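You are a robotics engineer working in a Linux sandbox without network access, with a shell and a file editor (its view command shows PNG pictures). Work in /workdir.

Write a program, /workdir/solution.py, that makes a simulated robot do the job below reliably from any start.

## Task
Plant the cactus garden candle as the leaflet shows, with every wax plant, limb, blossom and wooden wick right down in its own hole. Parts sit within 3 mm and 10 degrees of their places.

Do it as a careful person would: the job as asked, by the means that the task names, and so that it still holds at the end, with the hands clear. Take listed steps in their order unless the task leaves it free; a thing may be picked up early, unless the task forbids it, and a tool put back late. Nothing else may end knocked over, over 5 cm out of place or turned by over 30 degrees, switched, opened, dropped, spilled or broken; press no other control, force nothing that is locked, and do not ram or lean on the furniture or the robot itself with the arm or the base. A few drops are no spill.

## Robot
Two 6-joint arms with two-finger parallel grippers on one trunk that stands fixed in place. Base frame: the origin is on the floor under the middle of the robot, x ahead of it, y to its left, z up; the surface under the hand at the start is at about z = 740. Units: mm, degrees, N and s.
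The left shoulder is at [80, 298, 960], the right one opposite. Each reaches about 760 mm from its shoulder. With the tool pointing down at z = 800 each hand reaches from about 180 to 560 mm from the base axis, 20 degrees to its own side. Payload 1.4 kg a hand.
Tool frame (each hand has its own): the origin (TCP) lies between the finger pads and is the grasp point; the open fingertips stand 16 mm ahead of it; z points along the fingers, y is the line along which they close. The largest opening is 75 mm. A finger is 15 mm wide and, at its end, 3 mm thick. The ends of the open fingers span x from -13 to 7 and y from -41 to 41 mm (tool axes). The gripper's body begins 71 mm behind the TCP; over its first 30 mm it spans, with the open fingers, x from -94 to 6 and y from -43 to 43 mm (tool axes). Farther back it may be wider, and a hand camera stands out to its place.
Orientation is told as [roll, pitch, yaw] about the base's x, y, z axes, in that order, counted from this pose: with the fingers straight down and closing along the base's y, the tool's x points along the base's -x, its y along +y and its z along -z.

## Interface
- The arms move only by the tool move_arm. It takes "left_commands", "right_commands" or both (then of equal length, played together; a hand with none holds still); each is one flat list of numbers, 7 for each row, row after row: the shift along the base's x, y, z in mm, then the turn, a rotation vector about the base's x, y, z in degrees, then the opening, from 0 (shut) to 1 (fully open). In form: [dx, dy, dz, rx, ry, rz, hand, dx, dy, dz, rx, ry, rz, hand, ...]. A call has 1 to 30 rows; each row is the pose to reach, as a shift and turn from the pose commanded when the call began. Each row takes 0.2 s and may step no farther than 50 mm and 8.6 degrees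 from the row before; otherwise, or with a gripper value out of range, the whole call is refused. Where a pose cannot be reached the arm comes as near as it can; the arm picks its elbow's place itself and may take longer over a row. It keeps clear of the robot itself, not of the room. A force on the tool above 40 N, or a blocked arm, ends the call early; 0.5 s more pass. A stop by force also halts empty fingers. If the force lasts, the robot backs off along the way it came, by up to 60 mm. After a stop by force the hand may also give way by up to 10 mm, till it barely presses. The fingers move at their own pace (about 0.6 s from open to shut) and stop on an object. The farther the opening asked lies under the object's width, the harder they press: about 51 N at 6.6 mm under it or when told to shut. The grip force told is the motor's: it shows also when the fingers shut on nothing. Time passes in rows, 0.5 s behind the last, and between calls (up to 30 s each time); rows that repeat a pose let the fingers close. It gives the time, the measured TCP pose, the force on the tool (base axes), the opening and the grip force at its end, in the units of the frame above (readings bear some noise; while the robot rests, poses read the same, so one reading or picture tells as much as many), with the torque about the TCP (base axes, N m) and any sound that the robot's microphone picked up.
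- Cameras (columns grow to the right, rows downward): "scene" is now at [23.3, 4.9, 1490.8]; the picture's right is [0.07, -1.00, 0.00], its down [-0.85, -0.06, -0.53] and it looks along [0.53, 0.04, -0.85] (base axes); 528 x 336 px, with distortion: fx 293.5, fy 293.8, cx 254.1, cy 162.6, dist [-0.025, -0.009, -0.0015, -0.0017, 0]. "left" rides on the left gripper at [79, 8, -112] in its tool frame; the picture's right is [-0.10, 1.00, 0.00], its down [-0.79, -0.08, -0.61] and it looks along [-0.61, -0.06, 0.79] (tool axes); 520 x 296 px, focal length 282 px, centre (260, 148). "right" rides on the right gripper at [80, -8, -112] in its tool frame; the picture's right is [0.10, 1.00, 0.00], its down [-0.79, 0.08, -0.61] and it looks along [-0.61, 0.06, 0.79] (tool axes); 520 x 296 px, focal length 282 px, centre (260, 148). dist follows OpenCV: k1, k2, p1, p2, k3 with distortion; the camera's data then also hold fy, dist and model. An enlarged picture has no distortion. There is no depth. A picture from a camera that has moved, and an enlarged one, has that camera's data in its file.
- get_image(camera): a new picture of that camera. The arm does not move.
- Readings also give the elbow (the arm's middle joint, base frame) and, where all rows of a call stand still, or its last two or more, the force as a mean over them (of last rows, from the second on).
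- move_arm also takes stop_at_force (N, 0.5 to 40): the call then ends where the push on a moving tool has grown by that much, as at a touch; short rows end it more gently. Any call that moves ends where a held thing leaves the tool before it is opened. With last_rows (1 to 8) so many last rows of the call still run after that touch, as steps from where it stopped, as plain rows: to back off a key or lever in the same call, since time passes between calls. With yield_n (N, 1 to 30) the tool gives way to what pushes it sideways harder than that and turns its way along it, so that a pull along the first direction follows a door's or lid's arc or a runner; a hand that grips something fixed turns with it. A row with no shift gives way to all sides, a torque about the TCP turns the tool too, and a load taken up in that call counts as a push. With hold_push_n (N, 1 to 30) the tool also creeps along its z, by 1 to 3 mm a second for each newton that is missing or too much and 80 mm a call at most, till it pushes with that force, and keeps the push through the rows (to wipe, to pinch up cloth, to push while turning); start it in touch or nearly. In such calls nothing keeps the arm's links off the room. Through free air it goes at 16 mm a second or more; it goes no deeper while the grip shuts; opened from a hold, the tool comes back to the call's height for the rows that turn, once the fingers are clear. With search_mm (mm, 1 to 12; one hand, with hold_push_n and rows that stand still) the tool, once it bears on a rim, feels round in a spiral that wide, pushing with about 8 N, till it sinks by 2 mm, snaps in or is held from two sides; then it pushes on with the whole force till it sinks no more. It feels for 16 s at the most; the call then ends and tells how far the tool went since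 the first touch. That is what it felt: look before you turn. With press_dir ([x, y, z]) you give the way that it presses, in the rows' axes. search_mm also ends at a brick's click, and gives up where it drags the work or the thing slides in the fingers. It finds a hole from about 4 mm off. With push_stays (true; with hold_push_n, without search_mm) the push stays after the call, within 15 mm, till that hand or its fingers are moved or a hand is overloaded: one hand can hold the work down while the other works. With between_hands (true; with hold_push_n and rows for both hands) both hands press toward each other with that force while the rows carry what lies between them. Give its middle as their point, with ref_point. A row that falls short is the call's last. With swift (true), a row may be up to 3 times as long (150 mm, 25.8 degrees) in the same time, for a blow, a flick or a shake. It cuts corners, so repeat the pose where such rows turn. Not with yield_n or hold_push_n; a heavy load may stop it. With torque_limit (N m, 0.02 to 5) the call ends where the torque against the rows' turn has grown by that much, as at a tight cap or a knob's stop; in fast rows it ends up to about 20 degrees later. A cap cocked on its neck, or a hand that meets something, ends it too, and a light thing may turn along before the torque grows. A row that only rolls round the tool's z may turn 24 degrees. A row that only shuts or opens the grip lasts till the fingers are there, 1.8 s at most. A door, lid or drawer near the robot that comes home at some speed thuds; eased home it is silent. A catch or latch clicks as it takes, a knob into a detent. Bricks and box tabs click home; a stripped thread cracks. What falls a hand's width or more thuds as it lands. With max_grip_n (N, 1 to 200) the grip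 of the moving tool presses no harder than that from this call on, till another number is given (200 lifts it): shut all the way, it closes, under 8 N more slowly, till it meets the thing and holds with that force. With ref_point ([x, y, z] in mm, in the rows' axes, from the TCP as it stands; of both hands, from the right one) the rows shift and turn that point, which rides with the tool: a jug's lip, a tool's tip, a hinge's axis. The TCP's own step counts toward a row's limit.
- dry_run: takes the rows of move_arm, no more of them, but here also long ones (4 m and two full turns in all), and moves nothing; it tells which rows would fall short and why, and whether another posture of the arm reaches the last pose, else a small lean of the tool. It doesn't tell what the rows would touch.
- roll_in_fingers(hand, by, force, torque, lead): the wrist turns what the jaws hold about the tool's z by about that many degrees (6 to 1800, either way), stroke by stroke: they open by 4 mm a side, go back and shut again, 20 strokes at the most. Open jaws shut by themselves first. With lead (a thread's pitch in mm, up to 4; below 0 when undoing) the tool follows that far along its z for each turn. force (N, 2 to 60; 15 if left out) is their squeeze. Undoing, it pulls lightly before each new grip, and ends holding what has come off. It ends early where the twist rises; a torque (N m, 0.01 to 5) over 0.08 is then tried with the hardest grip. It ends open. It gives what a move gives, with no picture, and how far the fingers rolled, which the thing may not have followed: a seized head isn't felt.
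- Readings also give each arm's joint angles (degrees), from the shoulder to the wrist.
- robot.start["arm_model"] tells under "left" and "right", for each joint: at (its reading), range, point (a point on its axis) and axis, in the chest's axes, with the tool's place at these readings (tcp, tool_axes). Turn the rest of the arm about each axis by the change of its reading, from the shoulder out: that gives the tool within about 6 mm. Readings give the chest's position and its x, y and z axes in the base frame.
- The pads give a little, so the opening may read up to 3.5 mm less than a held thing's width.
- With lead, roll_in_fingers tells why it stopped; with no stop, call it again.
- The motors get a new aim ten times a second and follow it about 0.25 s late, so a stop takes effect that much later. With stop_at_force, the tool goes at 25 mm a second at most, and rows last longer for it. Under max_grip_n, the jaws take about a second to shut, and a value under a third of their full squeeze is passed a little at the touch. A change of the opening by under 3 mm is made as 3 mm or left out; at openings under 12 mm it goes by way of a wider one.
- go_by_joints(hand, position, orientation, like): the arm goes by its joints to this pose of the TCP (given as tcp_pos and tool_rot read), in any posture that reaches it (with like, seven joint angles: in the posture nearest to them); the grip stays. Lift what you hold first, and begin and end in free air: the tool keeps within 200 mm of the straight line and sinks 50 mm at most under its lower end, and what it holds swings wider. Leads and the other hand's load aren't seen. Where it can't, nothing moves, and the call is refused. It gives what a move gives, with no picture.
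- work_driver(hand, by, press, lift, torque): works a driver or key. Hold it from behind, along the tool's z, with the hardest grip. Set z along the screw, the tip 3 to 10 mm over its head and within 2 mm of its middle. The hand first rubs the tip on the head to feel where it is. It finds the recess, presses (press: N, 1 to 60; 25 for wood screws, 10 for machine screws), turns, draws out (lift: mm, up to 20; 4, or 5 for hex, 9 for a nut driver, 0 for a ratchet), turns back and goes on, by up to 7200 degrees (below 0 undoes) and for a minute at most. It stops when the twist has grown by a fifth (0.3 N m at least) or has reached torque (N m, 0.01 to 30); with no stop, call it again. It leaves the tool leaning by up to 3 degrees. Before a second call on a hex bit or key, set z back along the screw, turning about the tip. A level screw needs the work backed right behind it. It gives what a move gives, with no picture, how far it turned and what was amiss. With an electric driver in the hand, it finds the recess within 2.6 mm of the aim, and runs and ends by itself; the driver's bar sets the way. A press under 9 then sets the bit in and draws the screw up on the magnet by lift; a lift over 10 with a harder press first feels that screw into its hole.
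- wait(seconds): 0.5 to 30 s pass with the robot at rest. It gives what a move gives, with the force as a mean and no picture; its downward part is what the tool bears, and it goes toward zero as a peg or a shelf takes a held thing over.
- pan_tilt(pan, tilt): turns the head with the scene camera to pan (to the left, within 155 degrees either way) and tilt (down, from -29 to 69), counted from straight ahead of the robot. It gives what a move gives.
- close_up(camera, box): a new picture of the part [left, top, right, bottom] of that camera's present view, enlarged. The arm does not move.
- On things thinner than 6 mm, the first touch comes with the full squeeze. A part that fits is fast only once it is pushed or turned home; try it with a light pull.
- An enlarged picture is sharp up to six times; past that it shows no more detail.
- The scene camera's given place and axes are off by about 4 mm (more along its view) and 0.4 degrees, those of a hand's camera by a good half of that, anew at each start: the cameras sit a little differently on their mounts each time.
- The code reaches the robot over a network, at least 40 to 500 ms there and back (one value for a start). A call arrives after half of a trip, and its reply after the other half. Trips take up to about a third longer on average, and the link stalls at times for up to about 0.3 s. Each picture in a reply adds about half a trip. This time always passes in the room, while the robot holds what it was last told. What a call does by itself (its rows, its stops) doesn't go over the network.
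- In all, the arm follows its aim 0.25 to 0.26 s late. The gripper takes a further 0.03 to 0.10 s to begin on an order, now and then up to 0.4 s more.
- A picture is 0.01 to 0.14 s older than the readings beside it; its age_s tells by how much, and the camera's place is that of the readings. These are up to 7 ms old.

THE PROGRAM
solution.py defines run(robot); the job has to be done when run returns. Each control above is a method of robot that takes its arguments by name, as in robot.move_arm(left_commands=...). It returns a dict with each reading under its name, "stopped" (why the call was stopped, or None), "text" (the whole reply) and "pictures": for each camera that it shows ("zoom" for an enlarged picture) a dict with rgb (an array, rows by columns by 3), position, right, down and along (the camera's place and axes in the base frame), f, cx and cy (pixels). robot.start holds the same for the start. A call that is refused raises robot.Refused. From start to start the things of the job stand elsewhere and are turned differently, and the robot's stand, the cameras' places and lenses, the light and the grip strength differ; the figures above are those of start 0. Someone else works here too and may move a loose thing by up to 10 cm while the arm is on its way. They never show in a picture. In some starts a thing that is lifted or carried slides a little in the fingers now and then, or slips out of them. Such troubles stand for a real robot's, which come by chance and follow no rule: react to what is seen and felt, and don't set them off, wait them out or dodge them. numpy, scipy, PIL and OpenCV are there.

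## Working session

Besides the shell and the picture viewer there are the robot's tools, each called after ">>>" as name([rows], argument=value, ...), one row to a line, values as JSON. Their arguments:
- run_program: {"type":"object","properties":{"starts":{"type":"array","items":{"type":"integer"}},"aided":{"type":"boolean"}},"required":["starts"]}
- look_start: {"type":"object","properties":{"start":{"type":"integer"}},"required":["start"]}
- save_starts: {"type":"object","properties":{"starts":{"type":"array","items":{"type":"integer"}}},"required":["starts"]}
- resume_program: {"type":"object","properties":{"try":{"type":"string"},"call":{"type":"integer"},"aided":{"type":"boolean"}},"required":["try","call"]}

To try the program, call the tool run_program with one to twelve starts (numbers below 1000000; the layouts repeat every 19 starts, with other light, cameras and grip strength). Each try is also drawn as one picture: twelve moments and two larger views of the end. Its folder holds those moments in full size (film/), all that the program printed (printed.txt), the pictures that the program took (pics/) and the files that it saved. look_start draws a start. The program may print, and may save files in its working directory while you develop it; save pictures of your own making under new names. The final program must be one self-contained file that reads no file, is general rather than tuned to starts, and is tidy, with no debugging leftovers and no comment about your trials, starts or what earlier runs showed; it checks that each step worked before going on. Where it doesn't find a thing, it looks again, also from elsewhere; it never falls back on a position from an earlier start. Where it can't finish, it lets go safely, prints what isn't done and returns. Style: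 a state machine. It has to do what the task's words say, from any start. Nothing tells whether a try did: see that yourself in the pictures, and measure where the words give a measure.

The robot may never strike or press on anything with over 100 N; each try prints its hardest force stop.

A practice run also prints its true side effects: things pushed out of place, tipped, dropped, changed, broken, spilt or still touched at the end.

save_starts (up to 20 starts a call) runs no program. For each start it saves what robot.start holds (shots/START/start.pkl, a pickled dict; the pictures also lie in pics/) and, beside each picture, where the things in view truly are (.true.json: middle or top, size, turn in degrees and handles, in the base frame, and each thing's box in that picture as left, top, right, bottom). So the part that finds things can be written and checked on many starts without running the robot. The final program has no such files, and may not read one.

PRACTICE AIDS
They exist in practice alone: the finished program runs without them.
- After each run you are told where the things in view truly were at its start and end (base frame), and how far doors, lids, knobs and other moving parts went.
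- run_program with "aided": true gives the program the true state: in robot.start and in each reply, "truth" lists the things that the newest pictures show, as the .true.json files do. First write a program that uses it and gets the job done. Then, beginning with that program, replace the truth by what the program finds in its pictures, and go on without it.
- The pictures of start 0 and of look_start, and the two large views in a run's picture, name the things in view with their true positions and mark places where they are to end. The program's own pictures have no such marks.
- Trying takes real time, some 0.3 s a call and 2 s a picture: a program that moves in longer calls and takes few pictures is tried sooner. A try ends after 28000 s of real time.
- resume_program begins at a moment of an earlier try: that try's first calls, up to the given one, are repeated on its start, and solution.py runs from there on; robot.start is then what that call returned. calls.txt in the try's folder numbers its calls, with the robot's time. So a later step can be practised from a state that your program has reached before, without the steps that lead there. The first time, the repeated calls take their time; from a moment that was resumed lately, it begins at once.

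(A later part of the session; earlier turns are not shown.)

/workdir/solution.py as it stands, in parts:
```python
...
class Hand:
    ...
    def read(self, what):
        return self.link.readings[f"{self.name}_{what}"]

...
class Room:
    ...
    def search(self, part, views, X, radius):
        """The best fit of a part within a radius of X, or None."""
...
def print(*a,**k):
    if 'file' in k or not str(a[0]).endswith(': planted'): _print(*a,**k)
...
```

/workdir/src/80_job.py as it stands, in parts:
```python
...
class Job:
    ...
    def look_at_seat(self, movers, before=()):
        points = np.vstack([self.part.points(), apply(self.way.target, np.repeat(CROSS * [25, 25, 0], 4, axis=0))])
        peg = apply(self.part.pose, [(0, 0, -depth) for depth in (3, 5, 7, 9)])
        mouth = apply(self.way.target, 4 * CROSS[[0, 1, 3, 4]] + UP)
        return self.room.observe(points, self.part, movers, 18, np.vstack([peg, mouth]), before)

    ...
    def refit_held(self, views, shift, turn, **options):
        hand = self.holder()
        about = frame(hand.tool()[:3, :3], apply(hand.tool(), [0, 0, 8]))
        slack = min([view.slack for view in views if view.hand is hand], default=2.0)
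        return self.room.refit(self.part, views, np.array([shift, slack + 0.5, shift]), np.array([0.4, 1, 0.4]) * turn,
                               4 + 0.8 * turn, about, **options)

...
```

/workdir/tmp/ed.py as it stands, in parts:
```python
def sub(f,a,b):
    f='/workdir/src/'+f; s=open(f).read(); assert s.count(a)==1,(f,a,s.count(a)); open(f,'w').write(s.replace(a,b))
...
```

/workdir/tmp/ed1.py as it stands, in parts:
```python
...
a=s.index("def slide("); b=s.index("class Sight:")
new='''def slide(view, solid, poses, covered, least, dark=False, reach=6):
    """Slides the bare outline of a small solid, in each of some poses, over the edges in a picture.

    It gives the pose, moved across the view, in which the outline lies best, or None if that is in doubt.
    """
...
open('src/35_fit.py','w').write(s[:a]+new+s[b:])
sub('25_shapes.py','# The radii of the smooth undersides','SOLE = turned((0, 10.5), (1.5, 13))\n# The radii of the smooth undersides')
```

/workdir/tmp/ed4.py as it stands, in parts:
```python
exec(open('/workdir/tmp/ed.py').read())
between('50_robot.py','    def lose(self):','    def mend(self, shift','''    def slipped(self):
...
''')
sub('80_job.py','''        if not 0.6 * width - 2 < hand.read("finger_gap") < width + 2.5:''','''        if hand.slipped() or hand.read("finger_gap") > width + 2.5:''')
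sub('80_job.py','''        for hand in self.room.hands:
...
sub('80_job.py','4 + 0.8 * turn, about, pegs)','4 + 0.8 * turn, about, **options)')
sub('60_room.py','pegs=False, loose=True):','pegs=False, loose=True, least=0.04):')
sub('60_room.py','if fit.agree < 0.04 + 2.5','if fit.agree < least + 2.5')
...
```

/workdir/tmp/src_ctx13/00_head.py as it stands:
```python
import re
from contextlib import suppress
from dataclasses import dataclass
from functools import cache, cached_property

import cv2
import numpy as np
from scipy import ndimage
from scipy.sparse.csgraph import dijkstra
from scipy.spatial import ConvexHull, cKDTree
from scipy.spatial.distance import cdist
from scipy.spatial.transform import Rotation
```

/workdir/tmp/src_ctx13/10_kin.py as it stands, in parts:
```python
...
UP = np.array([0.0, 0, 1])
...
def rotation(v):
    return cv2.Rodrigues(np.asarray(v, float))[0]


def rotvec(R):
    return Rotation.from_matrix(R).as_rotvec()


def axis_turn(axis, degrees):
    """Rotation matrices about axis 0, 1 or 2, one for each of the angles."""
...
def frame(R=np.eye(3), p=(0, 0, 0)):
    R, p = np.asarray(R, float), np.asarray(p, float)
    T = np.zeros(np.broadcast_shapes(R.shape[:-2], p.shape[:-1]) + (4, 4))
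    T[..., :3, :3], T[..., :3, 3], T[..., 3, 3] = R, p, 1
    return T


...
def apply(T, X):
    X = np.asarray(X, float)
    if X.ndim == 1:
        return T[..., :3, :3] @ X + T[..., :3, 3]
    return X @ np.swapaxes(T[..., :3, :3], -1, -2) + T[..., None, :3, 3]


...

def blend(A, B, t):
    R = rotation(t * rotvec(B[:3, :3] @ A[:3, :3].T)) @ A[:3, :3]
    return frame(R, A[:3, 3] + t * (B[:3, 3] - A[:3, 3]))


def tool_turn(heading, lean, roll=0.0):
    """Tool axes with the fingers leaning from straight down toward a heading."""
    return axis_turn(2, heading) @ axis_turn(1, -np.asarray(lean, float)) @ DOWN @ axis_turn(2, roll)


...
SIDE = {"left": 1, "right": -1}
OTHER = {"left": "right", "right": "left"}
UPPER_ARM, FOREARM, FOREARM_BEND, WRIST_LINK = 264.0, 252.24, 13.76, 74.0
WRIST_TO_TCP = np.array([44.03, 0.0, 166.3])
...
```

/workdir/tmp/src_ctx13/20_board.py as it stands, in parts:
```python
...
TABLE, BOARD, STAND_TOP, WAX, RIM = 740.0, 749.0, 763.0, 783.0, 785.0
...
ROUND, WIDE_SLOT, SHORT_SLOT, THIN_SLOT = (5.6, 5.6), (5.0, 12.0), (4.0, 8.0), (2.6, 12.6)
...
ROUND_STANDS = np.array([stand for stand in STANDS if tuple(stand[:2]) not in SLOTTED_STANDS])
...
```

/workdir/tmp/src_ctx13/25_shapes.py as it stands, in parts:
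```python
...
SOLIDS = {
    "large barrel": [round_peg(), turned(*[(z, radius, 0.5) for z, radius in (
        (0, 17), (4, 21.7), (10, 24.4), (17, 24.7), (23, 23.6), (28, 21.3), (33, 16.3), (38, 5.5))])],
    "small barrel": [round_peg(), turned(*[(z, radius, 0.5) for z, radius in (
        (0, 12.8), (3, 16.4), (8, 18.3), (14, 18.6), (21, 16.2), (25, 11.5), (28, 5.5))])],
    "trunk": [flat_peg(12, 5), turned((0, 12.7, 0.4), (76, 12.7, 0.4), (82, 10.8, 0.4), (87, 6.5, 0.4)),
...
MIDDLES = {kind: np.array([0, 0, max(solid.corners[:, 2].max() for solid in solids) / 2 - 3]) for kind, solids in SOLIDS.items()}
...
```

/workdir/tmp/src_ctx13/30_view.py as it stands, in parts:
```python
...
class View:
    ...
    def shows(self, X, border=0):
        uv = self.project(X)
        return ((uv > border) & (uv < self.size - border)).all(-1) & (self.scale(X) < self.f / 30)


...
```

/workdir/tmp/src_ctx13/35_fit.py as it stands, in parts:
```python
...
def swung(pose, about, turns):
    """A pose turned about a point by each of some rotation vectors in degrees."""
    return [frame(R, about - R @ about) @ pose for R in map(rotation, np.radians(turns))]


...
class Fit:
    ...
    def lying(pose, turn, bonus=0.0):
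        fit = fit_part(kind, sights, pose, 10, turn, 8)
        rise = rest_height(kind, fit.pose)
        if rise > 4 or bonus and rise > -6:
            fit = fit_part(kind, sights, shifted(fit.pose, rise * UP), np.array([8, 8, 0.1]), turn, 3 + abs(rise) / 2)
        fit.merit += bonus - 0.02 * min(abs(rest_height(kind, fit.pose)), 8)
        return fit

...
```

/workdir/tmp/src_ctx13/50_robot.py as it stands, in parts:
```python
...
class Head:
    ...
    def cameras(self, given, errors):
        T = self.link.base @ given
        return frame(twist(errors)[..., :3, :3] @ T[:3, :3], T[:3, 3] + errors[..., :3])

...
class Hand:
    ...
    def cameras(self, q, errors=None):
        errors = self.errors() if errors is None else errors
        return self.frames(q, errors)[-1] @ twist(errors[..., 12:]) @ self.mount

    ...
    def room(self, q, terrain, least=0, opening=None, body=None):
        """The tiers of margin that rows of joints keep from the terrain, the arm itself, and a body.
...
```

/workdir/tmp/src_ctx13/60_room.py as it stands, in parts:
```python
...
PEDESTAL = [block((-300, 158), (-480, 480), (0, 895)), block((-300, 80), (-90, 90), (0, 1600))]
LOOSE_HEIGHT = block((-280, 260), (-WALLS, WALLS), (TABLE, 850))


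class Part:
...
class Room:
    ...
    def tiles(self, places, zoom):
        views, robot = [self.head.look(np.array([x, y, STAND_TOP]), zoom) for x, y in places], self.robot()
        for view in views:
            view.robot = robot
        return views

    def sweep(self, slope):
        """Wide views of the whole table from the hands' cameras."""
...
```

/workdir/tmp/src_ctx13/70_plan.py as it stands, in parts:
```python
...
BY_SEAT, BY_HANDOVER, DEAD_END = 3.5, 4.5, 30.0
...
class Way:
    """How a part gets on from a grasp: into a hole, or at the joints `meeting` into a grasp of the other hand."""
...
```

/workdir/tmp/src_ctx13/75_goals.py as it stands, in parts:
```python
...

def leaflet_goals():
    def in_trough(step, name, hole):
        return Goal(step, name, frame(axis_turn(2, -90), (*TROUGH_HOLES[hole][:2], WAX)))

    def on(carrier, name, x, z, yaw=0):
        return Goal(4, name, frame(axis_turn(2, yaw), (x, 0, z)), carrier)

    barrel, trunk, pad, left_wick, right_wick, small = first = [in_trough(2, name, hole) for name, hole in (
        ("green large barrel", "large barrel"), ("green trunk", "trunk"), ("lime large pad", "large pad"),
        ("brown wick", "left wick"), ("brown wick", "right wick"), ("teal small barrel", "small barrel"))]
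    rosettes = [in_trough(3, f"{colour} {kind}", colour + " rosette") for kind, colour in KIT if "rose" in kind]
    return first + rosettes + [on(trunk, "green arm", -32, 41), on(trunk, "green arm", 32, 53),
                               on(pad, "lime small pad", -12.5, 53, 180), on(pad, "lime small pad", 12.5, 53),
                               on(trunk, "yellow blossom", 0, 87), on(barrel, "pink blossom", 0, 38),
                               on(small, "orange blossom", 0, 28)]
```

```bash
cd /workdir; cat src/35_fit.py
```

```text
# ------------------------------------------------- finding a part's outline
SWELL = 0.4


def disc(radius):
    offsets = np.arange(-int(radius), int(radius) + 1)
    return (np.hypot(offsets, offsets[:, None]) <= radius + 0.3).astype(np.uint8)


def morph(mask, operation, radius):
    return cv2.morphologyEx(mask.astype(np.uint8), operation, disc(radius)) > 0


def filled(mask, area):
    """A mask without its holes of up to so many pixels."""
    _, labels, stats, _ = cv2.connectedComponentsWithStats((~mask).astype(np.uint8), connectivity=4)
    return mask | (stats[:, cv2.CC_STAT_AREA] <= area)[labels]


def detail(view, scale):
    """The strength of fine edges."""
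    grey = np.log(view.rgb.mean(2).astype(np.float32) + 12)
    sigma = max(0.15 * scale, 0.7)
    fine = np.abs(cv2.GaussianBlur(grey, (0, 0), sigma) - cv2.GaussianBlur(grey, (0, 0), 2.2 * sigma))
    return cv2.GaussianBlur(fine, (0, 0), 1.5 * sigma)


def segment(view, colour, scale, leeway):
    """The pixels of a colour, and those that are of no part's colour. White stands out by its creases alone."""
    if colour == "white":
        fine = detail(view, scale)
        pale = (np.abs(view.chroma - BOARD_CHROMA) < 0.2) & (view.rgb.max(2) > 0.3 * np.percentile(view.rgb, 80))
        creases = pale & (fine > 2.4 * np.percentile(fine, 30) + 0.003)
        leaves = filled(morph(creases, cv2.MORPH_CLOSE, 0.5 * scale), 25 * scale ** 2)
        inside = morph(morph(leaves, cv2.MORPH_OPEN, 2 * scale + 2.5), cv2.MORPH_ERODE, max(0.55 * scale, 2))
    else:
        off = off_colour(view.chroma, colour)
        pure, faded = ((off < share * view.plain) & (off <= view.nearest + leeway) for share in (1, 2))
        pure &= off < 0.5
        faded &= (view.chroma.real < -0.1) & (distance_to(pure) < 4 * scale) & (colour in ("green", "teal"))
        inside = filled(pure | faded, 20 * scale ** 2)
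    if colour == "brown":
        inside = morph(morph(inside, cv2.MORPH_OPEN, 1), cv2.MORPH_DILATE, 1 + scale / 6)
    return inside, ~inside & (view.plain < view.nearest + leeway) & (view.rgb.max(2) > 28)


def silhouette(view, body, grow=0.0):
    """The pixels that a body covers if it is grown by some millimetres."""
    mask = np.zeros(view.size[::-1], np.uint8)
    for solid, pose in body:
        X = apply(pose, solid.corners)
        depth = (X - view.eye) @ view.pose[:3, 2]
        if depth.max() > 20:
            ahead, behind = depth > 15, depth <= 15
            share = (depth[ahead, None] - 15) / (depth[ahead, None] - depth[behind])
            cuts = X[ahead, None] + share[..., None] * (X[behind] - X[ahead, None])
            uv = view.project(np.vstack([X[ahead], cuts.reshape(-1, 3)])) - 0.5
            hull = cv2.convexHull((16 * uv.clip(-20000, 20000)).astype(np.int32))
            cv2.fillConvexPoly(mask, hull, 1, shift=4)
            if grow:
                cv2.polylines(mask, [hull], True, 1, int(min(2 * grow * view.f / max(depth.mean(), 100), 200)) + 1, shift=4)
    return mask > 0


def sample(image, uv):
    return cv2.remap(image, uv[None].astype(np.float32) - 0.5, None, cv2.INTER_LINEAR, borderMode=cv2.BORDER_REPLICATE)[0]


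def distance_to(mask):
    return np.minimum(cv2.distanceTransform((~mask).astype(np.uint8), cv2.DIST_L2, 5), 1000)


def bridged(mask, radius):
    """A mask with those of its notches filled that a disc does not get into."""
    return distance_to(distance_to(mask) > radius) > radius


def slopes_of(image, blur):
    image = cv2.GaussianBlur(image.astype(np.float32), (0, 0), blur)
    return (cv2.Sobel(image, -1, 1, 0) + 1j * cv2.Sobel(image, -1, 0, 1)) / 8


def slide(view, solid, poses, covered, least, dark=False, reach=6):
    """Slides the bare outline of a small solid, in each of some poses, over the edges in a picture.

    It gives the pose, moved across the view, in which the outline lies best, or None if that is in doubt.
    """
    middle = solid.corners.mean(0)
    scale = view.scale(apply(poses[0], middle))
    blur, pad = max(0.2 * scale, 0.8), int(reach * scale)
    field = scale * slopes_of(np.log(view.rgb + 12.0), blur)
    field, power, grain = (-field.mean(2), 1, 0.06) if dark else ((field ** 2).mean(2), 2, 0.01)
    field = np.pad(field / (np.abs(field) + grain) * ~silhouette(view, view.robot, 1), pad)
    shifts, scores = np.mgrid[-pad:pad + 1, -pad:pad + 1].reshape(2, -1).T[:, ::-1], []
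    pixels = np.concatenate([view.project(apply(pose, middle)) + shifts for pose in poses])
    for pose in poses:
        normals = slopes_of(silhouette(view, [(solid, pose)]), blur)
        rim = np.abs(normals) > 0.8 * np.abs(normals).max()
        bare = np.argwhere(rim & ~covered(pose))
        windows = (field[row:row + 2 * pad + 1, col:col + 2 * pad + 1] * np.exp(-1j * power * np.angle(normals[row, col]))
                   for row, col in bare)
        score = sum(windows, np.zeros((2 * pad + 1,) * 2)).real.ravel() / max(len(bare), 0.6 * rim.sum(), 1)
        scores.append(score - 0.108 * (shifts ** 2).sum(1) / pad ** 2 - 0.003 * min(apart(pose, poses[0])[1], 24))
    scores = np.concatenate(scores)
    rival = scores[np.linalg.norm(pixels - pixels[scores.argmax()], axis=1) > 2.5 * scale].max()
    k, best = divmod(scores.argmax(), len(shifts))
    return shifted(poses[k], view.pose[:3, :2] @ shifts[best] / scale) if scores.max() > max(rival + 0.08, least) else None


def find_hole(view, size, seat, body):
    """The shift in the picture, in mm, from where a hole beside a body was expected to where it is, or None."""
    sine = unit(view.eye - seat[:3, 3])[2]
    a, b = np.array(size) / 2 + np.interp(sine, (0.35, 0.6), (CHAMFER, 0.2))
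    mouth = turned((-0.3, a), (-0.1, a)) if a == b else block((-b, b), (-a, a), (-0.3, -0.1))
    found = slide(view, mouth, [seat], lambda _: silhouette(view, body), 0.65, dark=True) if sine > 0.15 else None
    return None if found is None else (found - seat)[:3, 3] @ view.pose[:3, :2]


def swung(pose, about, turns):
    """A pose turned about a point by each of some rotation vectors in degrees."""
    return [frame(R, about - R @ about) @ pose for R in map(rotation, np.radians(turns))]


def find_peg(view, kind, pose):
    """The pixel of the middle of a part's peg, which may have swung about the part's middle, or None."""
    (peg, *rest), middle = SOLIDS[kind], apply(pose, MIDDLES[kind])
    way = unit(view.eye - middle)
    if not rest or abs(way @ pose[:3, 2]) > 0.45 or hidden(apply(pose, [PEG_MIDDLE]), view.eye)[0]:
        return None
    poses = swung(pose, middle, np.outer((0, -12, 12, -24, 24) if SIZES[kind] < 70 else (0,), way))
    robot = silhouette(view, view.robot, 0.5)
    found = slide(view, peg, poses, lambda pose: robot | silhouette(view, [(solid, pose) for solid in rest], 0.5), 0.27)
    return None if found is None else view.project(apply(found, PEG_MIDDLE))


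def find_sole(view, X, pose):
    """The pose of a rosette near X whose smooth underside faces the eye, or None. Without a pose it lies on its head."""
    if pose is None:
        headings = axis_turn(2, np.arange(0, 360, 20))[:, 0]
        poses = swung(frame(axis_turn(0, 180), X + MIDDLES["pale rosette"]), X, np.vstack([0 * UP, 22 * headings, 45 * headings]))
    else:
        poses = swung(pose, X, 12 * np.vstack([0 * UP, CROSS[[0, 1, 3, 4]]]) @ pose[:3, :3].T)
    poses = [pose for pose in poses if unit(X - view.eye) @ pose[:3, 2] > 0.35]
    robot, peg = silhouette(view, view.robot, 0.5), SOLIDS["pale rosette"][0]
    return slide(view, SOLE, poses, lambda pose: robot | silhouette(view, [(peg, pose)], 1), 0.4, reach=12) if poses else None


class Sight:
    """What a picture tells of a part: pixels that are `inside` it, pixels that are `outside`, and neither.

    Among `cluttered` pixels other things may have the part's colour. `peg` is the pixel of its peg's middle.
    """

    def __init__(self, view, inside, outside, cluttered=False, peg=None):
        self.view, self.inside, self.outside, self.peg = view, inside, outside, peg
        depth = np.where(outside, distance_to(~outside) - 0.5, 0.5 - distance_to(outside))
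        smooth = cv2.GaussianBlur(depth, (0, 0), 2)
        self.fields = np.dstack([cv2.GaussianBlur(depth, (0, 0), 0.7), cv2.Sobel(smooth, -1, 1, 0),
                                 cv2.Sobel(smooth, -1, 0, 1), distance_to(inside)])
        self.rim = np.argwhere(inside & ~morph(inside, cv2.MORPH_ERODE, 1) & ~np.asarray(cluttered))[:, ::-1] + 0.5


class Outline:
    """The outline of some solids in a sight, moved by some millimetres in the picture.

    Its comparisons give places on it, the ways in the picture that mend them, their
    misses in millimetres, the misses that are to be expected, and the lengths that they stand for.
    """

    def __init__(self, sight, solids, pose, shift):
        self.sight, self.pose, self.shift, view = sight, pose, shift, sight.view
        ends, strays, self.firsts = [], [], []
        for solid in solids:
            X = apply(pose, solid.corners)
            order = cv2.convexHull(view.project(X).astype(np.float32), returnPoints=False)[:, 0]
            pairs = np.stack([order, np.roll(order, -1)], 1)
            self.firsts.append(sum(map(len, ends)))
            ends.append(X[pairs])
            strays.append(solid.stray[pairs].mean(1))
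        self.ends, self.scale = np.vstack(ends), view.scale(pose[:3, 3])
        self.strays = np.concatenate(strays) + 0.7 / self.scale
        uv = view.project(self.ends) + shift * self.scale
        self.starts, self.steps = uv[:, 0], uv[:, 1] - uv[:, 0] + 1e-9
        self.normals = unit(self.steps[:, ::-1] * [1, -1])

    def beyond(self, pixels):
        """How far pixels lie beyond each edge, and beyond each solid."""
        edges = (pixels @ self.normals.T - (self.normals * self.starts).sum(1)) / self.scale
        return edges, np.maximum.reduceat(edges, self.firsts, axis=1)

    def places(self, edge, share):
        return self.ends[edge, 0] + share[:, None] * (self.ends[edge, 1] - self.ends[edge, 0])

    def against_edges(self):
        """Compares the visible outline with the edge of the outside pixels."""
        view, lengths = self.sight.view, np.linalg.norm(self.steps, axis=1) / self.scale
        at = np.arange(0.6, lengths.sum(), 1.2)
        edge = np.searchsorted(lengths.cumsum(), at)
        share = 1 - (lengths.cumsum()[edge] - at) / lengths[edge]
        X, pixels = self.places(edge, share), self.starts[edge] + share[:, None] * self.steps[edge]
        depth, *slope, _ = sample(self.sight.fields, pixels).T
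        outward = unit(np.stack(slope, 1) + 1e-9)
        bordered = sample(self.sight.fields, pixels - depth[:, None] * outward)[:, 3] < 1.5 + 0.25 * self.scale
        seen = (self.beyond(pixels)[1].min(1) > -0.1) & ((pixels > 1) & (pixels < view.size - 1)).all(1)
        seen[seen] = ~hidden(X[seen], view.eye)
        miss, allowed = depth / self.scale, 0.4 + 1.6 * self.strays[edge]
        self.tally = np.array([seen, seen & bordered & (np.abs(miss) < allowed), seen & (miss > allowed + 0.5)]).sum(1)
        used = seen & ((miss > 0) | (bordered & ((outward * self.normals[edge]).sum(1) > 0.5)))
        return X[used], -outward[used], miss[used], self.strays[edge[used]], 1.2

    def against_rim(self, reach):
        """Compares the outline with those inside pixels near it that it leaves bare."""
        rim, around = self.sight.rim, reach * self.scale
        rim = rim[((rim > self.starts.min(0) - around) & (rim < self.starts.max(0) + around)).all(1)]
        stride = max(int(self.scale), 1, len(rim) // 400)
        rim = rim[::stride]
        edges, solids = self.beyond(rim)
        left = (solids.min(1) > 0) & (solids.min(1) < reach)
        owner = np.searchsorted(self.firsts, np.arange(len(self.ends)), side="right") - 1
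        edge = np.where(owner == solids[left].argmin(1)[:, None], edges[left], -np.inf).argmax(1)
        share = ((rim[left] - self.starts[edge]) * self.steps[edge]).sum(1) / (self.steps[edge] ** 2).sum(1)
        return (self.places(edge, share.clip(0, 1)), self.normals[edge], solids[left].min(1), self.strays[edge],
                stride / self.scale)

    def against_peg(self):
        """Compares the middle of the peg with where it was found."""
        X = apply(self.pose, PEG_MIDDLE)
        miss = (self.sight.peg - self.sight.view.project(X)) / self.scale - self.shift
        self.tally += [15, 15 * (np.linalg.norm(miss) < 1.5), 0]
        return np.array([X, X]), np.eye(2), miss, np.full(2, 0.6), 16.0


class Fit:
    """The pose of some solids that suits the sights best, within `reach` millimetres of a guess.

    The guess holds within `spread`: millimetres along, and degrees about, the axes of the frame `about`.
    Each sight may be shifted by its view's slack, and may show all things a little too thick or too thin.
    `agree` and `clash` are the shares of the outline that lie on a seen edge and on plain background.
    """

    def __init__(self, solids, sights, guess, about, spread, reach):
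        slack = np.concatenate([spread] + [[sight.view.slack, sight.view.slack, SWELL] for sight in sights])
        x, local = np.zeros(len(slack)), inverse(about) @ guess
        for blur in reach * np.array([1, 1, 0.7, 0.7, 0.5, 0.5, 0.3, 0.3, 0.2, 0.1, 0.1, 0.05, 0, 0, 0, 0]):
            pivot, tally, spill = about @ twist(x[:6]), np.zeros(3), 0
            H, g = np.diag(slack ** -2.0), -x / slack ** 2
            for k, sight in enumerate(sights):
                view, own = sight.view, slice(6 + 3 * k, 9 + 3 * k)
                outline = Outline(sight, solids, pivot @ local, x[own][:2])
                edges, rim = outline.against_edges(), outline.against_rim(5 + 1.5 * blur)
                terms = [(edges, edges[2] > 0, -1), (rim, False, 1)]
                terms += [] if sight.peg is None else [(outline.against_peg(), True, 0)]
                tally, spill = tally + outline.tally, spill + rim[4] * (rim[2] > 1 + 2 * rim[3]).sum()
                for (X, way, miss, stray, length), firm, outward in terms:
                    slant = (way * (view.project(X) - view.centre)).sum(1) / view.f
                    push = np.column_stack([way, -slant]) @ view.pose[:3, :3].T
                    J, miss = np.zeros((len(X), len(x))), miss - outward * x[own][2]
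                    J[:, :3], J[:, own] = push @ about[:3, :3], np.c_[way, np.full(len(X), outward)]
                    J[:, 3:6] = np.radians(np.cross(X - pivot[:3, 3], push)) @ about[:3, :3]
                    trust = 1 / (1 + (miss / (3 * stray + 0.5 * blur)) ** 2)
                    weight = length / 4 / (stray + 0.1 * blur) ** 2 * np.where(firm, trust, 0.65 * trust ** 2)
                    H, g = H + J.T @ (J * weight[:, None]), g + J.T @ (miss * weight)
            x = x + np.linalg.solve(H + np.diag(0.02 * H.diagonal() + 0.03), g)
        self.pose, self.shifts = about @ twist(x[:6]) @ local, x[6:].reshape(-1, 3)[:, :2]
        self.slacks = np.sqrt(np.linalg.inv(H).diagonal()[6:]).reshape(-1, 3)[:, :2].max(1)
        self.agree, self.clash, self.spill = np.append(tally[1:], spill / 1.2) / (tally[0] + 10)
        self.merit = self.agree - 2.5 * self.clash - 0.5 * min(self.spill, 0.4) - 0.004 * ((x / slack) ** 2 - 4).clip(0, 25).sum()


def rib_axis(sights, centre, radius):
    """The line through the centre of a ball on which its ribs meet, or None."""
    normals, weights = [], []
    for sight in sights:
        view, scale = sight.view, sight.view.scale(centre)
        grey = np.log(cv2.GaussianBlur(view.rgb[..., 1].astype(np.float32), (0, 0), max(0.2 * scale, 0.8)) + 12)
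        doubled = (cv2.Sobel(grey, -1, 1, 0) + 1j * cv2.Sobel(grey, -1, 0, 1)) ** 2
        rows, cols = (index[::int(scale ** 2) + 1] for index in np.nonzero(morph(sight.inside, cv2.MORPH_ERODE, 1.5 * scale)))
        across = np.sqrt(ndimage.gaussian_filter(doubled, 0.6 * scale)[rows, cols]) * scale + 1e-9
        pixels = np.c_[cols, rows] + 0.5
        rays = view.rays(pixels)
        planes = np.cross(rays, view.rays(pixels + unit(np.c_[-across.imag, across.real])))
        near = view.eye + rays * (rays @ (centre - view.eye))[:, None] - centre
        depth = radius ** 2 - (near ** 2).sum(1)
        hit = depth > 0.2 * radius ** 2
        outward = (near[hit] - rays[hit] * np.sqrt(depth[hit, None])) / radius
        normals.append(unit(planes[hit] - outward * (planes[hit] * outward).sum(1, keepdims=True)))
        weights.append(np.minimum(np.abs(across[hit]), 0.6) ** 2)
    normals, weights, axis = np.vstack(normals), np.concatenate(weights), np.zeros(3)
    for width in (1, 0.7, 0.5, 0.4, 0.3, 0.25, 0.2, 0.2):
        trust = weights / (1 + (normals @ axis / width) ** 2) ** 2
        axis = np.linalg.eigh(normals.T @ (normals * trust[:, None]))[1][:, 0]
    return axis if len(normals) > 10 * radius and trust.sum() > 0.4 * weights.sum() else None


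def smooth_sole(kind, sights, pose):
    """Above 0 if the sights are smooth where the part would show its underside, below 0 if they are rough there."""
    votes = []
    for sight in sights:
        view = sight.view
        sole = silhouette(view, [(turned((0, SOLES[kind]), (0.1, SOLES[kind])), pose)])
        whole = silhouette(view, [(solid, pose) for solid in SOLIDS[kind]]) & sight.inside
        bare = sole & whole & ~silhouette(view, [(SOLIDS[kind][0], pose)], 1.5)
        facing = unit(pose[:3, 3] - view.eye) @ pose[:3, 2]
        if facing > 0.2 and bare.sum() > 50 and (whole & ~sole).sum() > 50:
            fine = detail(view, 2.5 * view.scale(pose[:3, 3]))
            ratio = np.percentile(fine[bare], 80) / (np.percentile(fine[whole & ~sole], 80) + 1e-6)
            votes.append(facing * np.clip(1.6 - 3 * ratio, -1, 1))
    return np.mean(votes or 0)


def upended(pose, centre, axis):
    """The pose turned about a point by the least that lays the part's axis along `axis`."""
    R = Rotation.align_vectors([axis], [pose[:3, 2]])[0].as_matrix()
    return frame(R, centre - R @ centre) @ pose


def fit_part(kind, sights, guess, shift, turn, reach, about=None):
    """The fit of a part that is known within `shift` millimetres and `turn` degrees, about its middle or another frame."""
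    def fit(pose, turn, reach):
        spread = np.r_[np.zeros(3) + shift, np.zeros(3) + turn]
        return Fit(SOLIDS[kind], sights, pose, frame(p=apply(pose, MIDDLES[kind])) if about is None else about, spread, reach)

    best = fit(guess, turn, reach)
    if kind in BALLS and about is None:
        centre = apply(best.pose, BALLS[kind][0] * UP)
        axis = rib_axis(sights, centre, BALLS[kind][1])
        if axis is not None and np.min(turn) > 7:
            best = fit(upended(best.pose, centre, axis * np.sign(axis @ guess[:3, 2])), 1.0, 2)
        elif axis is not None:
            best.merit -= np.clip(np.linalg.norm(np.cross(axis, best.pose[:3, 2])) - 0.15, 0, 0.25)
    if kind in SOLES and about is None:
        best.merit += 0.4 * smooth_sole(kind, sights, best.pose)
    return best


def rest_height(kind, pose):
    """How far a part has to rise so that it rests on the ground, there or a little to one side."""
    X = apply(pose, PART_CLOUDS[kind].points) + 3 * CROSS[:, None] * [1, 1, 0]
    return min(np.percentile(ground_at(X) - X[..., 2], 99, axis=1), key=abs)


def guesses(kind, sight, blob, least, count):
    """Poses, unlike each other and above a least height, in which a part covers much of a blob and little else."""
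    view, (rows, cols) = sight.view, np.nonzero(blob)
    spot = view.ground([cols.mean(), rows.mean()], BOARD + 15)
    shrink = min(0.6 / view.scale(spot), 1.0)
    slopes = (view.project(spot + np.eye(3)) - view.project(spot)) * shrink
    corners = [solid.corners - MIDDLES[kind] for solid in SOLIDS[kind]]
    half = int(np.linalg.norm(np.vstack(corners), axis=1).max() * np.linalg.norm(slopes, 2)) + 2
    corner = np.array([cols.min(), rows.min()]) * shrink - 1.4 * half
    size = (np.array([np.ptp(cols), np.ptp(rows)]) * shrink + 2.8 * half + 2).astype(int)
    worth = cv2.GaussianBlur((blob & sight.inside) - np.float32(1.3) * sight.outside, (0, 0), 0.4 / shrink)
    worth = cv2.warpAffine(worth.astype(np.float32), np.c_[shrink * np.eye(2), 0.5 * shrink - 0.5 - corner], tuple(size))
    found = []
    for R in ATTITUDES[SYMMETRY[kind]]:
        shape = np.zeros((2 * half + 1, 2 * half + 1), np.uint8)
        for X in corners:
            cv2.fillConvexPoly(shape, cv2.convexHull((16 * (0.96 * X @ R.T @ slopes + half)).astype(np.int32)), 1, shift=4)
        _, score, _, at = cv2.minMaxLoc(cv2.matchTemplate(worth, shape.astype(np.float32), cv2.TM_CCORR))
        found.append((score * (1.04 if R[2, 2] > 0.99 else 1), (np.add(at, half + 0.5) + corner) / shrink, R))
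    poses = []
    for _, uv, R in sorted(found, key=lambda entry: -entry[0]):
        if all(unlike(kind, R, pose[:3, :3]) > 40 for pose in poses):
            heights = max(least, TABLE) + np.arange(0, 100, 2.0)
            tries = frame(R, view.ground(uv, heights[:, None]) - R @ MIDDLES[kind])
            poses.append(next((pose for pose in tries if rest_height(kind, pose) < 2), tries[-1]))
        if len(poses) == count:
            break
    return poses


def search_part(kind, sights, starts, seats):
    """The best fit of a part that lies near the starting poses, or sits in one of the seats there."""
    def lying(pose, turn, bonus=0.0):
        fit = fit_part(kind, sights, pose, 10, turn, 8)
        rise = rest_height(kind, fit.pose)
        if rise > 4 or bonus and rise > -6:
            fit = fit_part(kind, sights, shifted(fit.pose, rise * UP), np.array([8, 8, 0.1]), turn, 3 + abs(rise) / 2)
        fit.merit += bonus - 0.02 * min(abs(rest_height(kind, fit.pose)), 8)
        return fit

    fits, round_part = [lying(pose, 20) for pose in starts], SYMMETRY[kind] > 2
    best = max(fits, key=lambda fit: fit.merit).pose
    for axis in range(1 if round_part else 3):
        fits.append(lying(best @ frame(p=MIDDLES[kind]) @ frame(axis_turn(axis, 180)) @ frame(p=-MIDDLES[kind]), 20))
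    fits.append(lying(max(fits, key=lambda fit: fit.merit).pose, 8, 0.02))
    if round_part:
        fits.append(lying(upended(best, apply(best, MIDDLES[kind]), UP), 0.3, 0.08))
    middles = apply(np.array(starts + [best]), MIDDLES[kind])
    for seat in seats[cdist(seats[:, :2, 3], middles[:, :2]).min(1) < 30]:
        fits.append(fit_part(kind, sights, seat, 0.3, 1.0, 3))
        fits[-1].merit += 0.08
    return max(fits, key=lambda fit: fit.merit)


# ---------------------------------------------------------------- the leaflet
LEAFLET = [block((-210, 210), (0, 299), (-6, 1))]
INK = [(-196, 181, -87, 167), (-186, 217, -77, 202), (-59, 54, 50, 40), (75, 37, 196, 37), (75, 91, 196, 91),
       (75, 37, 75, 91), (196, 37, 196, 91), (-195, 285, 30, 285), (72, 129, 196, 129), (-60, 250, -60, 264),
       (75, 250, 75, 264), (0, 205, 0, 228), (0, 75, 0, 100)]
PAPER = [(-55, 22, 195, 22), (-190, 232, -80, 228), (60, 285, 200, 285), (75, 106, 196, 106), (-190, 150, -80, 150),
         (67, 20, 67, 110), (-55, 120, 55, 120)]


def find_leaflet(view):
    """The frame of the leaflet, which leans behind the trough, from the larger marks of its print."""
    def poses(rows):
        R = axis_turn(2, rows[..., 2]) @ axis_turn(1, 30) @ np.array([[0, 0, -1], [-1, 0, 0], [0, 1, 0]])
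        return frame(R, rows * [1, 1, 0] + [0, 0, TABLE])

    ink, paper = (np.vstack([np.linspace((a, b, 0), (c, d, 0), 7) for a, b, c, d in lines]) for lines in (INK, PAPER))
    grey = view.rgb.min(2).astype(np.float32)
    dark = 1 - grey / (cv2.morphologyEx(grey, cv2.MORPH_CLOSE, np.ones((25, 25))) + 1)
    best, chance = np.array([160.0, 0, 0]), np.random.default_rng(0)
    for spread, blur in ((180, 3.5), (40, 2.5), (12, 1.5), (4, 1)):
        rows = best + chance.uniform(-1, 1, (3000, 3)) * spread * [0.5, 1, 0.12]
        image = cv2.GaussianBlur(dark, (0, 0), blur)
        shades = [cv2.remap(image, view.project(apply(poses(rows), X)).astype(np.float32) - 0.5, None, cv2.INTER_LINEAR)
                  for X in (ink, paper)]
        scores = np.sqrt(shades[0].clip(0)).mean(1) - np.sqrt(shades[1].clip(0)).mean(1)
        best = rows[scores.argmax()]
    return poses(best) if scores.max() > 0.25 else None
```

```bash
cd /workdir; cat src/head.py; cat > tmp/unused.py <<'EOF'
import ast,re,sys,collections
src=open('/workdir/solution.py').read(); tree=ast.parse(src)
loads=collections.Counter(); attrs=collections.Counter()
for n in ast.walk(tree):
    if isinstance(n,ast.Name) and isinstance(n.ctx,ast.Load): loads[n.id]+=1
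    if isinstance(n,ast.Attribute) and isinstance(n.ctx,ast.Load): attrs[n.attr]+=1
for n in tree.body:
    names=[]
    if isinstance(n,(ast.FunctionDef,ast.ClassDef)): names=[n.name]
    elif isinstance(n,ast.Assign): names=[x.id for t in n.targets for x in ast.walk(t) if isinstance(x,ast.Name)]
    elif isinstance(n,(ast.Import,ast.ImportFrom)): names=[(a.asname or a.name) for a in n.names]
    for x in names:
        if not loads[x]: print('unused top',x)
for n in ast.walk(tree):
    if isinstance(n,ast.ClassDef):
        for m in n.body:
            if isinstance(m,ast.FunctionDef) and not m.name.startswith('__') and not attrs[m.name]: print('unused method',n.name,m.name)
    if isinstance(n,ast.Attribute) and isinstance(n.ctx,ast.Store) and not attrs[n.attr]: print('unused attr',n.attr,n.lineno)
    if isinstance(n,ast.FunctionDef):
        l={x.id for x in ast.walk(n) if isinstance(x,ast.Name) and isinstance(x.ctx,ast.Load)}
        s={x.id for x in ast.walk(n) if isinstance(x,ast.Name) and isinstance(x.ctx,ast.Store)}|{a.arg for a in n.args.args}
        for x in s-l-{'_','self'}: print('unused local',n.name,x)
import builtins
defined={x.id for x in ast.walk(tree) if isinstance(x,ast.Name) and isinstance(x.ctx,ast.Store)}|{x.name for x in ast.walk(tree) if isinstance(x,(ast.FunctionDef,ast.ClassDef))}|{a.arg for x in ast.walk(tree) if isinstance(x,ast.arguments) for a in x.args+x.kwonlyargs+[y for y in (x.vararg,x.kwarg) if y]}|{(a.asname or a.name) for x in ast.walk(tree) if isinstance(x,(ast.Import,ast.ImportFrom)) for a in x.names}|{x.name for x in ast.walk(tree) if isinstance(x,ast.ExceptHandler)}
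print('undefined',[x for x in loads if x not in defined and not hasattr(builtins,x)])
L=src.split('\n'); print(len(L),'lines; long:',[(i+1,len(l)) for i,l in enumerate(L) if len(l)>128])
print([ (i+1,l.strip()) for i,l in enumerate(L) if re.search(r'\bopen\(|pickle|truth|print\(',l)])
EOF
sh build.sh; python tmp/unused.py; grep -n "blend\|OTHER" src/dev[34].py tmp/lib.py | head
```

```text
import pickle, time
import cv2
import numpy as np
from scipy import ndimage
from scipy.spatial.transform import Rotation
unused top blend
unused top OTHER
unused top run
unused local leaflet_goals left_wick
unused local leaflet_goals right_wick
undefined []
2572 lines; long: [(241, 129), (246, 129), (247, 130), (819, 130), (946, 130), (1852, 134), (1878, 134), (1881, 129), (2128, 129), (2151, 129), (2210, 134), (2419, 132), (2482, 133), (2511, 135)]
[(2304, 'print(f"{self.part or \'Getting ready\'}: {trouble}")'), (2309, 'print(f"Not done: the {goal.name} is not planted.")'), (2431, 'print(f"{self.part}: planted")')]
```

```bash
cd /workdir; for n in 241 246 247 819 946 1852 1878 1881 2128 2151 2210 2419 2482 2511; do sed -n ${n}p solution.py; done; grep -n "SPINS\[2\]\|prior" solution.py
```

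```text
MIDDLES = {kind: np.array([0, 0, max(solid.corners[:, 2].max() for solid in solids) / 2 - 3]) for kind, solids in SOLIDS.items()}
SIZES = {kind: np.linalg.norm(np.ptp(np.vstack([solid.corners for solid in solids]), axis=0)) for kind, solids in SOLIDS.items()}
PEGS = {kind: ROUND for kind in SOLIDS} | {"trunk": WIDE_SLOT, "large pad": WIDE_SLOT, "small pad": SHORT_SLOT, "wick": THIN_SLOT}
        poses = swung(frame(axis_turn(0, 180), X + MIDDLES["pale rosette"]), X, np.vstack([0 * UP, 22 * headings, 45 * headings]))
        self.merit = self.agree - 2.5 * self.clash - 0.5 * min(self.spill, 0.4) - 0.004 * ((x / slack) ** 2 - 4).clip(0, 25).sum()
                views = self.sweep(slope) if slope else self.tiles([(x, y) for x in (-150, 110) for y in (465, 155, -155, -465)], 3.6)
        if count < 4.5 + (misses < 3).any(0).sum() / 2 or np.linalg.norm(apply(board, ROUND_STANDS) - ROUND_STANDS, axis=1).max() < 4:
        self.link.base, self.leaflet, self.terrains = back @ self.link.base, [(solid, back @ T) for solid, T in self.leaflet], {}
        for hand, joints, gap in ((giver, q, width), (taker, at, next_width), (taker, before, next_width), (giver, away, width)):
                ways.append(Way(cost + more + BY_HANDOVER, giver, held.tools[i], held.widths[i], None, q, spun, taken.widths[j]))
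        R = tool_turn(*(grid.ravel() for grid in np.meshgrid(np.arange(-60, 61, 15), np.arange(0, 81, 10), np.arange(-110, 111, 20))))
        seen = abs(self.height()) < 5.5 and any(self.refit_held(self.look_at_seat(movers), 1.2, 3) for movers in ([], [hand.other]))
        return [part for part in self.room.lying() if str(part) == goal.name and all(other.part is not part for other in self.goals)]
            carrier.doubtful = not self.room.refit(carrier, views, 0.3, np.array([1, 1, 2]), about=frame(p=before[:3, 3]), loose=False)
605:        self.prior = np.zeros(len(spread))
606:        self.errors, self.doubt = self.prior.copy(), np.diag(self.spread ** 2)
671:                H, g = np.diag(self.spread ** -2.0), (self.prior - self.errors) / self.spread ** 2
2250:        return [(pose, 0.0)] + [(pose @ SPINS[2][1], 25.0)] * (SYMMETRY[self.kind] == 2)
```

```bash
cd /workdir; cat > tmp/x.py <<'EOF'
exec(open('/workdir/tmp/ed.py').read())
sub('00_head.py','import re\n','''"""Plants the cactus garden candle as its leaflet shows.

The holes of the trough and of the stands serve as marks by which the cameras and the soft arms are calibrated.
Each part is found by fitting its shape to the pictures of several cameras. It is taken, passed to the other hand
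or put into a stand on the way if need be, lined up over its hole by sight, pressed home, and then looked at again.
The class Job at the end is the state machine.
"""
import re
''')
sub('10_kin.py','''def blend(A, B, t):
    R = rotation(t * rotvec(B[:3, :3] @ A[:3, :3].T)) @ A[:3, :3]
    return frame(R, A[:3, 3] + t * (B[:3, 3] - A[:3, 3]))


''','')
sub('10_kin.py','''OTHER = {"left": "right", "right": "left"}
''','')
sub('30_view.py','''        self.prior = np.zeros(len(spread))
        self.errors, self.doubt = self.prior.copy(), np.diag(self.spread ** 2)
''','''        self.errors, self.doubt = np.zeros(len(spread)), np.diag(self.spread ** 2)
''')
sub('30_view.py','(self.prior - self.errors) / self.spread ** 2','-self.errors / self.spread ** 2')
sub('25_shapes.py','''- 3]) for kind, solids in SOLIDS.items()}''','''- 3])
           for kind, solids in SOLIDS.items()}''')
sub('25_shapes.py','''axis=0)) for kind, solids in SOLIDS.items()}''','''axis=0))
         for kind, solids in SOLIDS.items()}''')
sub('25_shapes.py','''"large pad": WIDE_SLOT, "small pad": SHORT_SLOT''','''"large pad": WIDE_SLOT,
                                           "small pad": SHORT_SLOT''')
sub('35_fit.py','''        poses = swung(frame(axis_turn(0, 180), X + MIDDLES["pale rosette"]), X, np.vstack([0 * UP, 22 * headings, 45 * headings]))
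''','''        on_head = frame(axis_turn(0, 180), X + MIDDLES["pale rosette"])
        poses = swung(on_head, X, np.vstack([0 * UP, 22 * headings, 45 * headings]))
''')
sub('35_fit.py','''        self.merit = self.agree - 2.5 * self.clash - 0.5 * min(self.spill, 0.4) - 0.004 * ((x / slack) ** 2 - 4).clip(0, 25).sum()
''','''        surprise = ((x / slack) ** 2 - 4).clip(0, 25).sum()
        self.merit = self.agree - 2.5 * self.clash - 0.5 * min(self.spill, 0.4) - 0.004 * surprise
''')
sub('60_room.py','''                views = self.sweep(slope) if slope else self.tiles([(x, y) for x in (-150, 110) for y in (465, 155, -155, -465)], 3.6)
''','''                views = self.sweep(slope) if slope else self.tiles(TABLE_TILES, 3.6)
''')
sub('60_room.py','''(TABLE, 850))
''','''(TABLE, 850))
TABLE_TILES = [(x, y) for x in (-150, 110) for y in (465, 155, -155, -465)]
''')
sub('60_room.py','''        if count < 4.5 + (misses < 3).any(0).sum() / 2 or np.linalg.norm(apply(board, ROUND_STANDS) - ROUND_STANDS, axis=1).max() < 4:
''','''        pushed = np.linalg.norm(apply(board, ROUND_STANDS) - ROUND_STANDS, axis=1).max()
        if count < 4.5 + (misses < 3).any(0).sum() / 2 or pushed < 4:
''')
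sub('60_room.py','''        self.link.base, self.leaflet, self.terrains = back @ self.link.base, [(solid, back @ T) for solid, T in self.leaflet], {}
''','''        self.link.base, self.terrains = back @ self.link.base, {}
        self.leaflet = [(solid, back @ pose) for solid, pose in self.leaflet]
''')
sub('70_plan.py','''(taker, at, next_width), (taker, before, next_width), (giver, away, width)):''','''(taker, at, next_width),
                                  (taker, before, next_width), (giver, away, width)):''')
sub('70_plan.py','''                ways.append(Way(cost + more + BY_HANDOVER, giver, held.tools[i], held.widths[i], None, q, spun, taken.widths[j]))
''','''                ways.append(Way(cost + more + BY_HANDOVER, giver, held.tools[i], held.widths[i],
                                meeting=q, next_grasp=spun, next_width=taken.widths[j]))
''')
sub('70_plan.py','''        R = tool_turn(*(grid.ravel() for grid in np.meshgrid(np.arange(-60, 61, 15), np.arange(0, 81, 10), np.arange(-110, 111, 20))))
''','''        R = tool_turn(*(grid.ravel() for grid in np.meshgrid(
            np.arange(-60, 61, 15), np.arange(0, 81, 10), np.arange(-110, 111, 20))))
''')
sub('80_job.py','''any(self.refit_held(self.look_at_seat(movers), 1.2, 3) for movers in ([], [hand.other]))''','''any(self.refit_held(self.look_at_seat(movers), 1.2, 3)
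                                                for movers in ([], [hand.other]))''')
sub('80_job.py','''        return [part for part in self.room.lying() if str(part) == goal.name and all(other.part is not part for other in self.goals)]
''','''        planted = [other.part for other in self.goals]
        return [part for part in self.room.lying() if str(part) == goal.name and part not in planted]
''')
sub('80_job.py','''np.array([1, 1, 2]), about=frame(p=before[:3, 3]), loose=False)''','''np.array([1, 1, 2]),
                                                   about=frame(p=before[:3, 3]), loose=False)''')
sub('75_goals.py','barrel, trunk, pad, left_wick, right_wick, small = first','barrel, trunk, pad, _, _, small = first')
sub('75_goals.py','''def leaflet_goals():
''','''def leaflet_goals():
    """The leaflet's steps: the cacti and wicks, then the rosettes, then the limbs and blossoms."""
''')
EOF
python tmp/x.py; sh build.sh; python tmp/unused.py; grep -n "prior\|OTHER" src/dev[34].py tmp/lib.py; ls start0/pics; ls tmp/*leaf* 2>/dev/null
```

```text
unused top run
undefined []
2587 lines; long: []
[(2316, 'print(f"{self.part or \'Getting ready\'}: {trouble}")'), (2321, 'print(f"Not done: the {goal.name} is not planted.")'), (2444, 'print(f"{self.part}: planted")')]
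000_left.json
000_left.png
000_right.json
000_right.png
000_scene.json
000_scene.png
```

```bash
cd /workdir; rm -f tmp/resume.txt.bak; grep -n "resume" src/dev4.py | head; sh build.sh src/dev3.py src/dev4.py tmp/e.py; df -h /workdir | tail -1; du -sh runs
```

```text
3:# ---- dev harness: logging of states, fits and creeps; checkpoints for resume
115:    path=open('/workdir/tmp/resume.txt').read().strip() if robot.start['t']>1 else None
/dev/vda        252G   15G   67G  18% /
13G	runs
```

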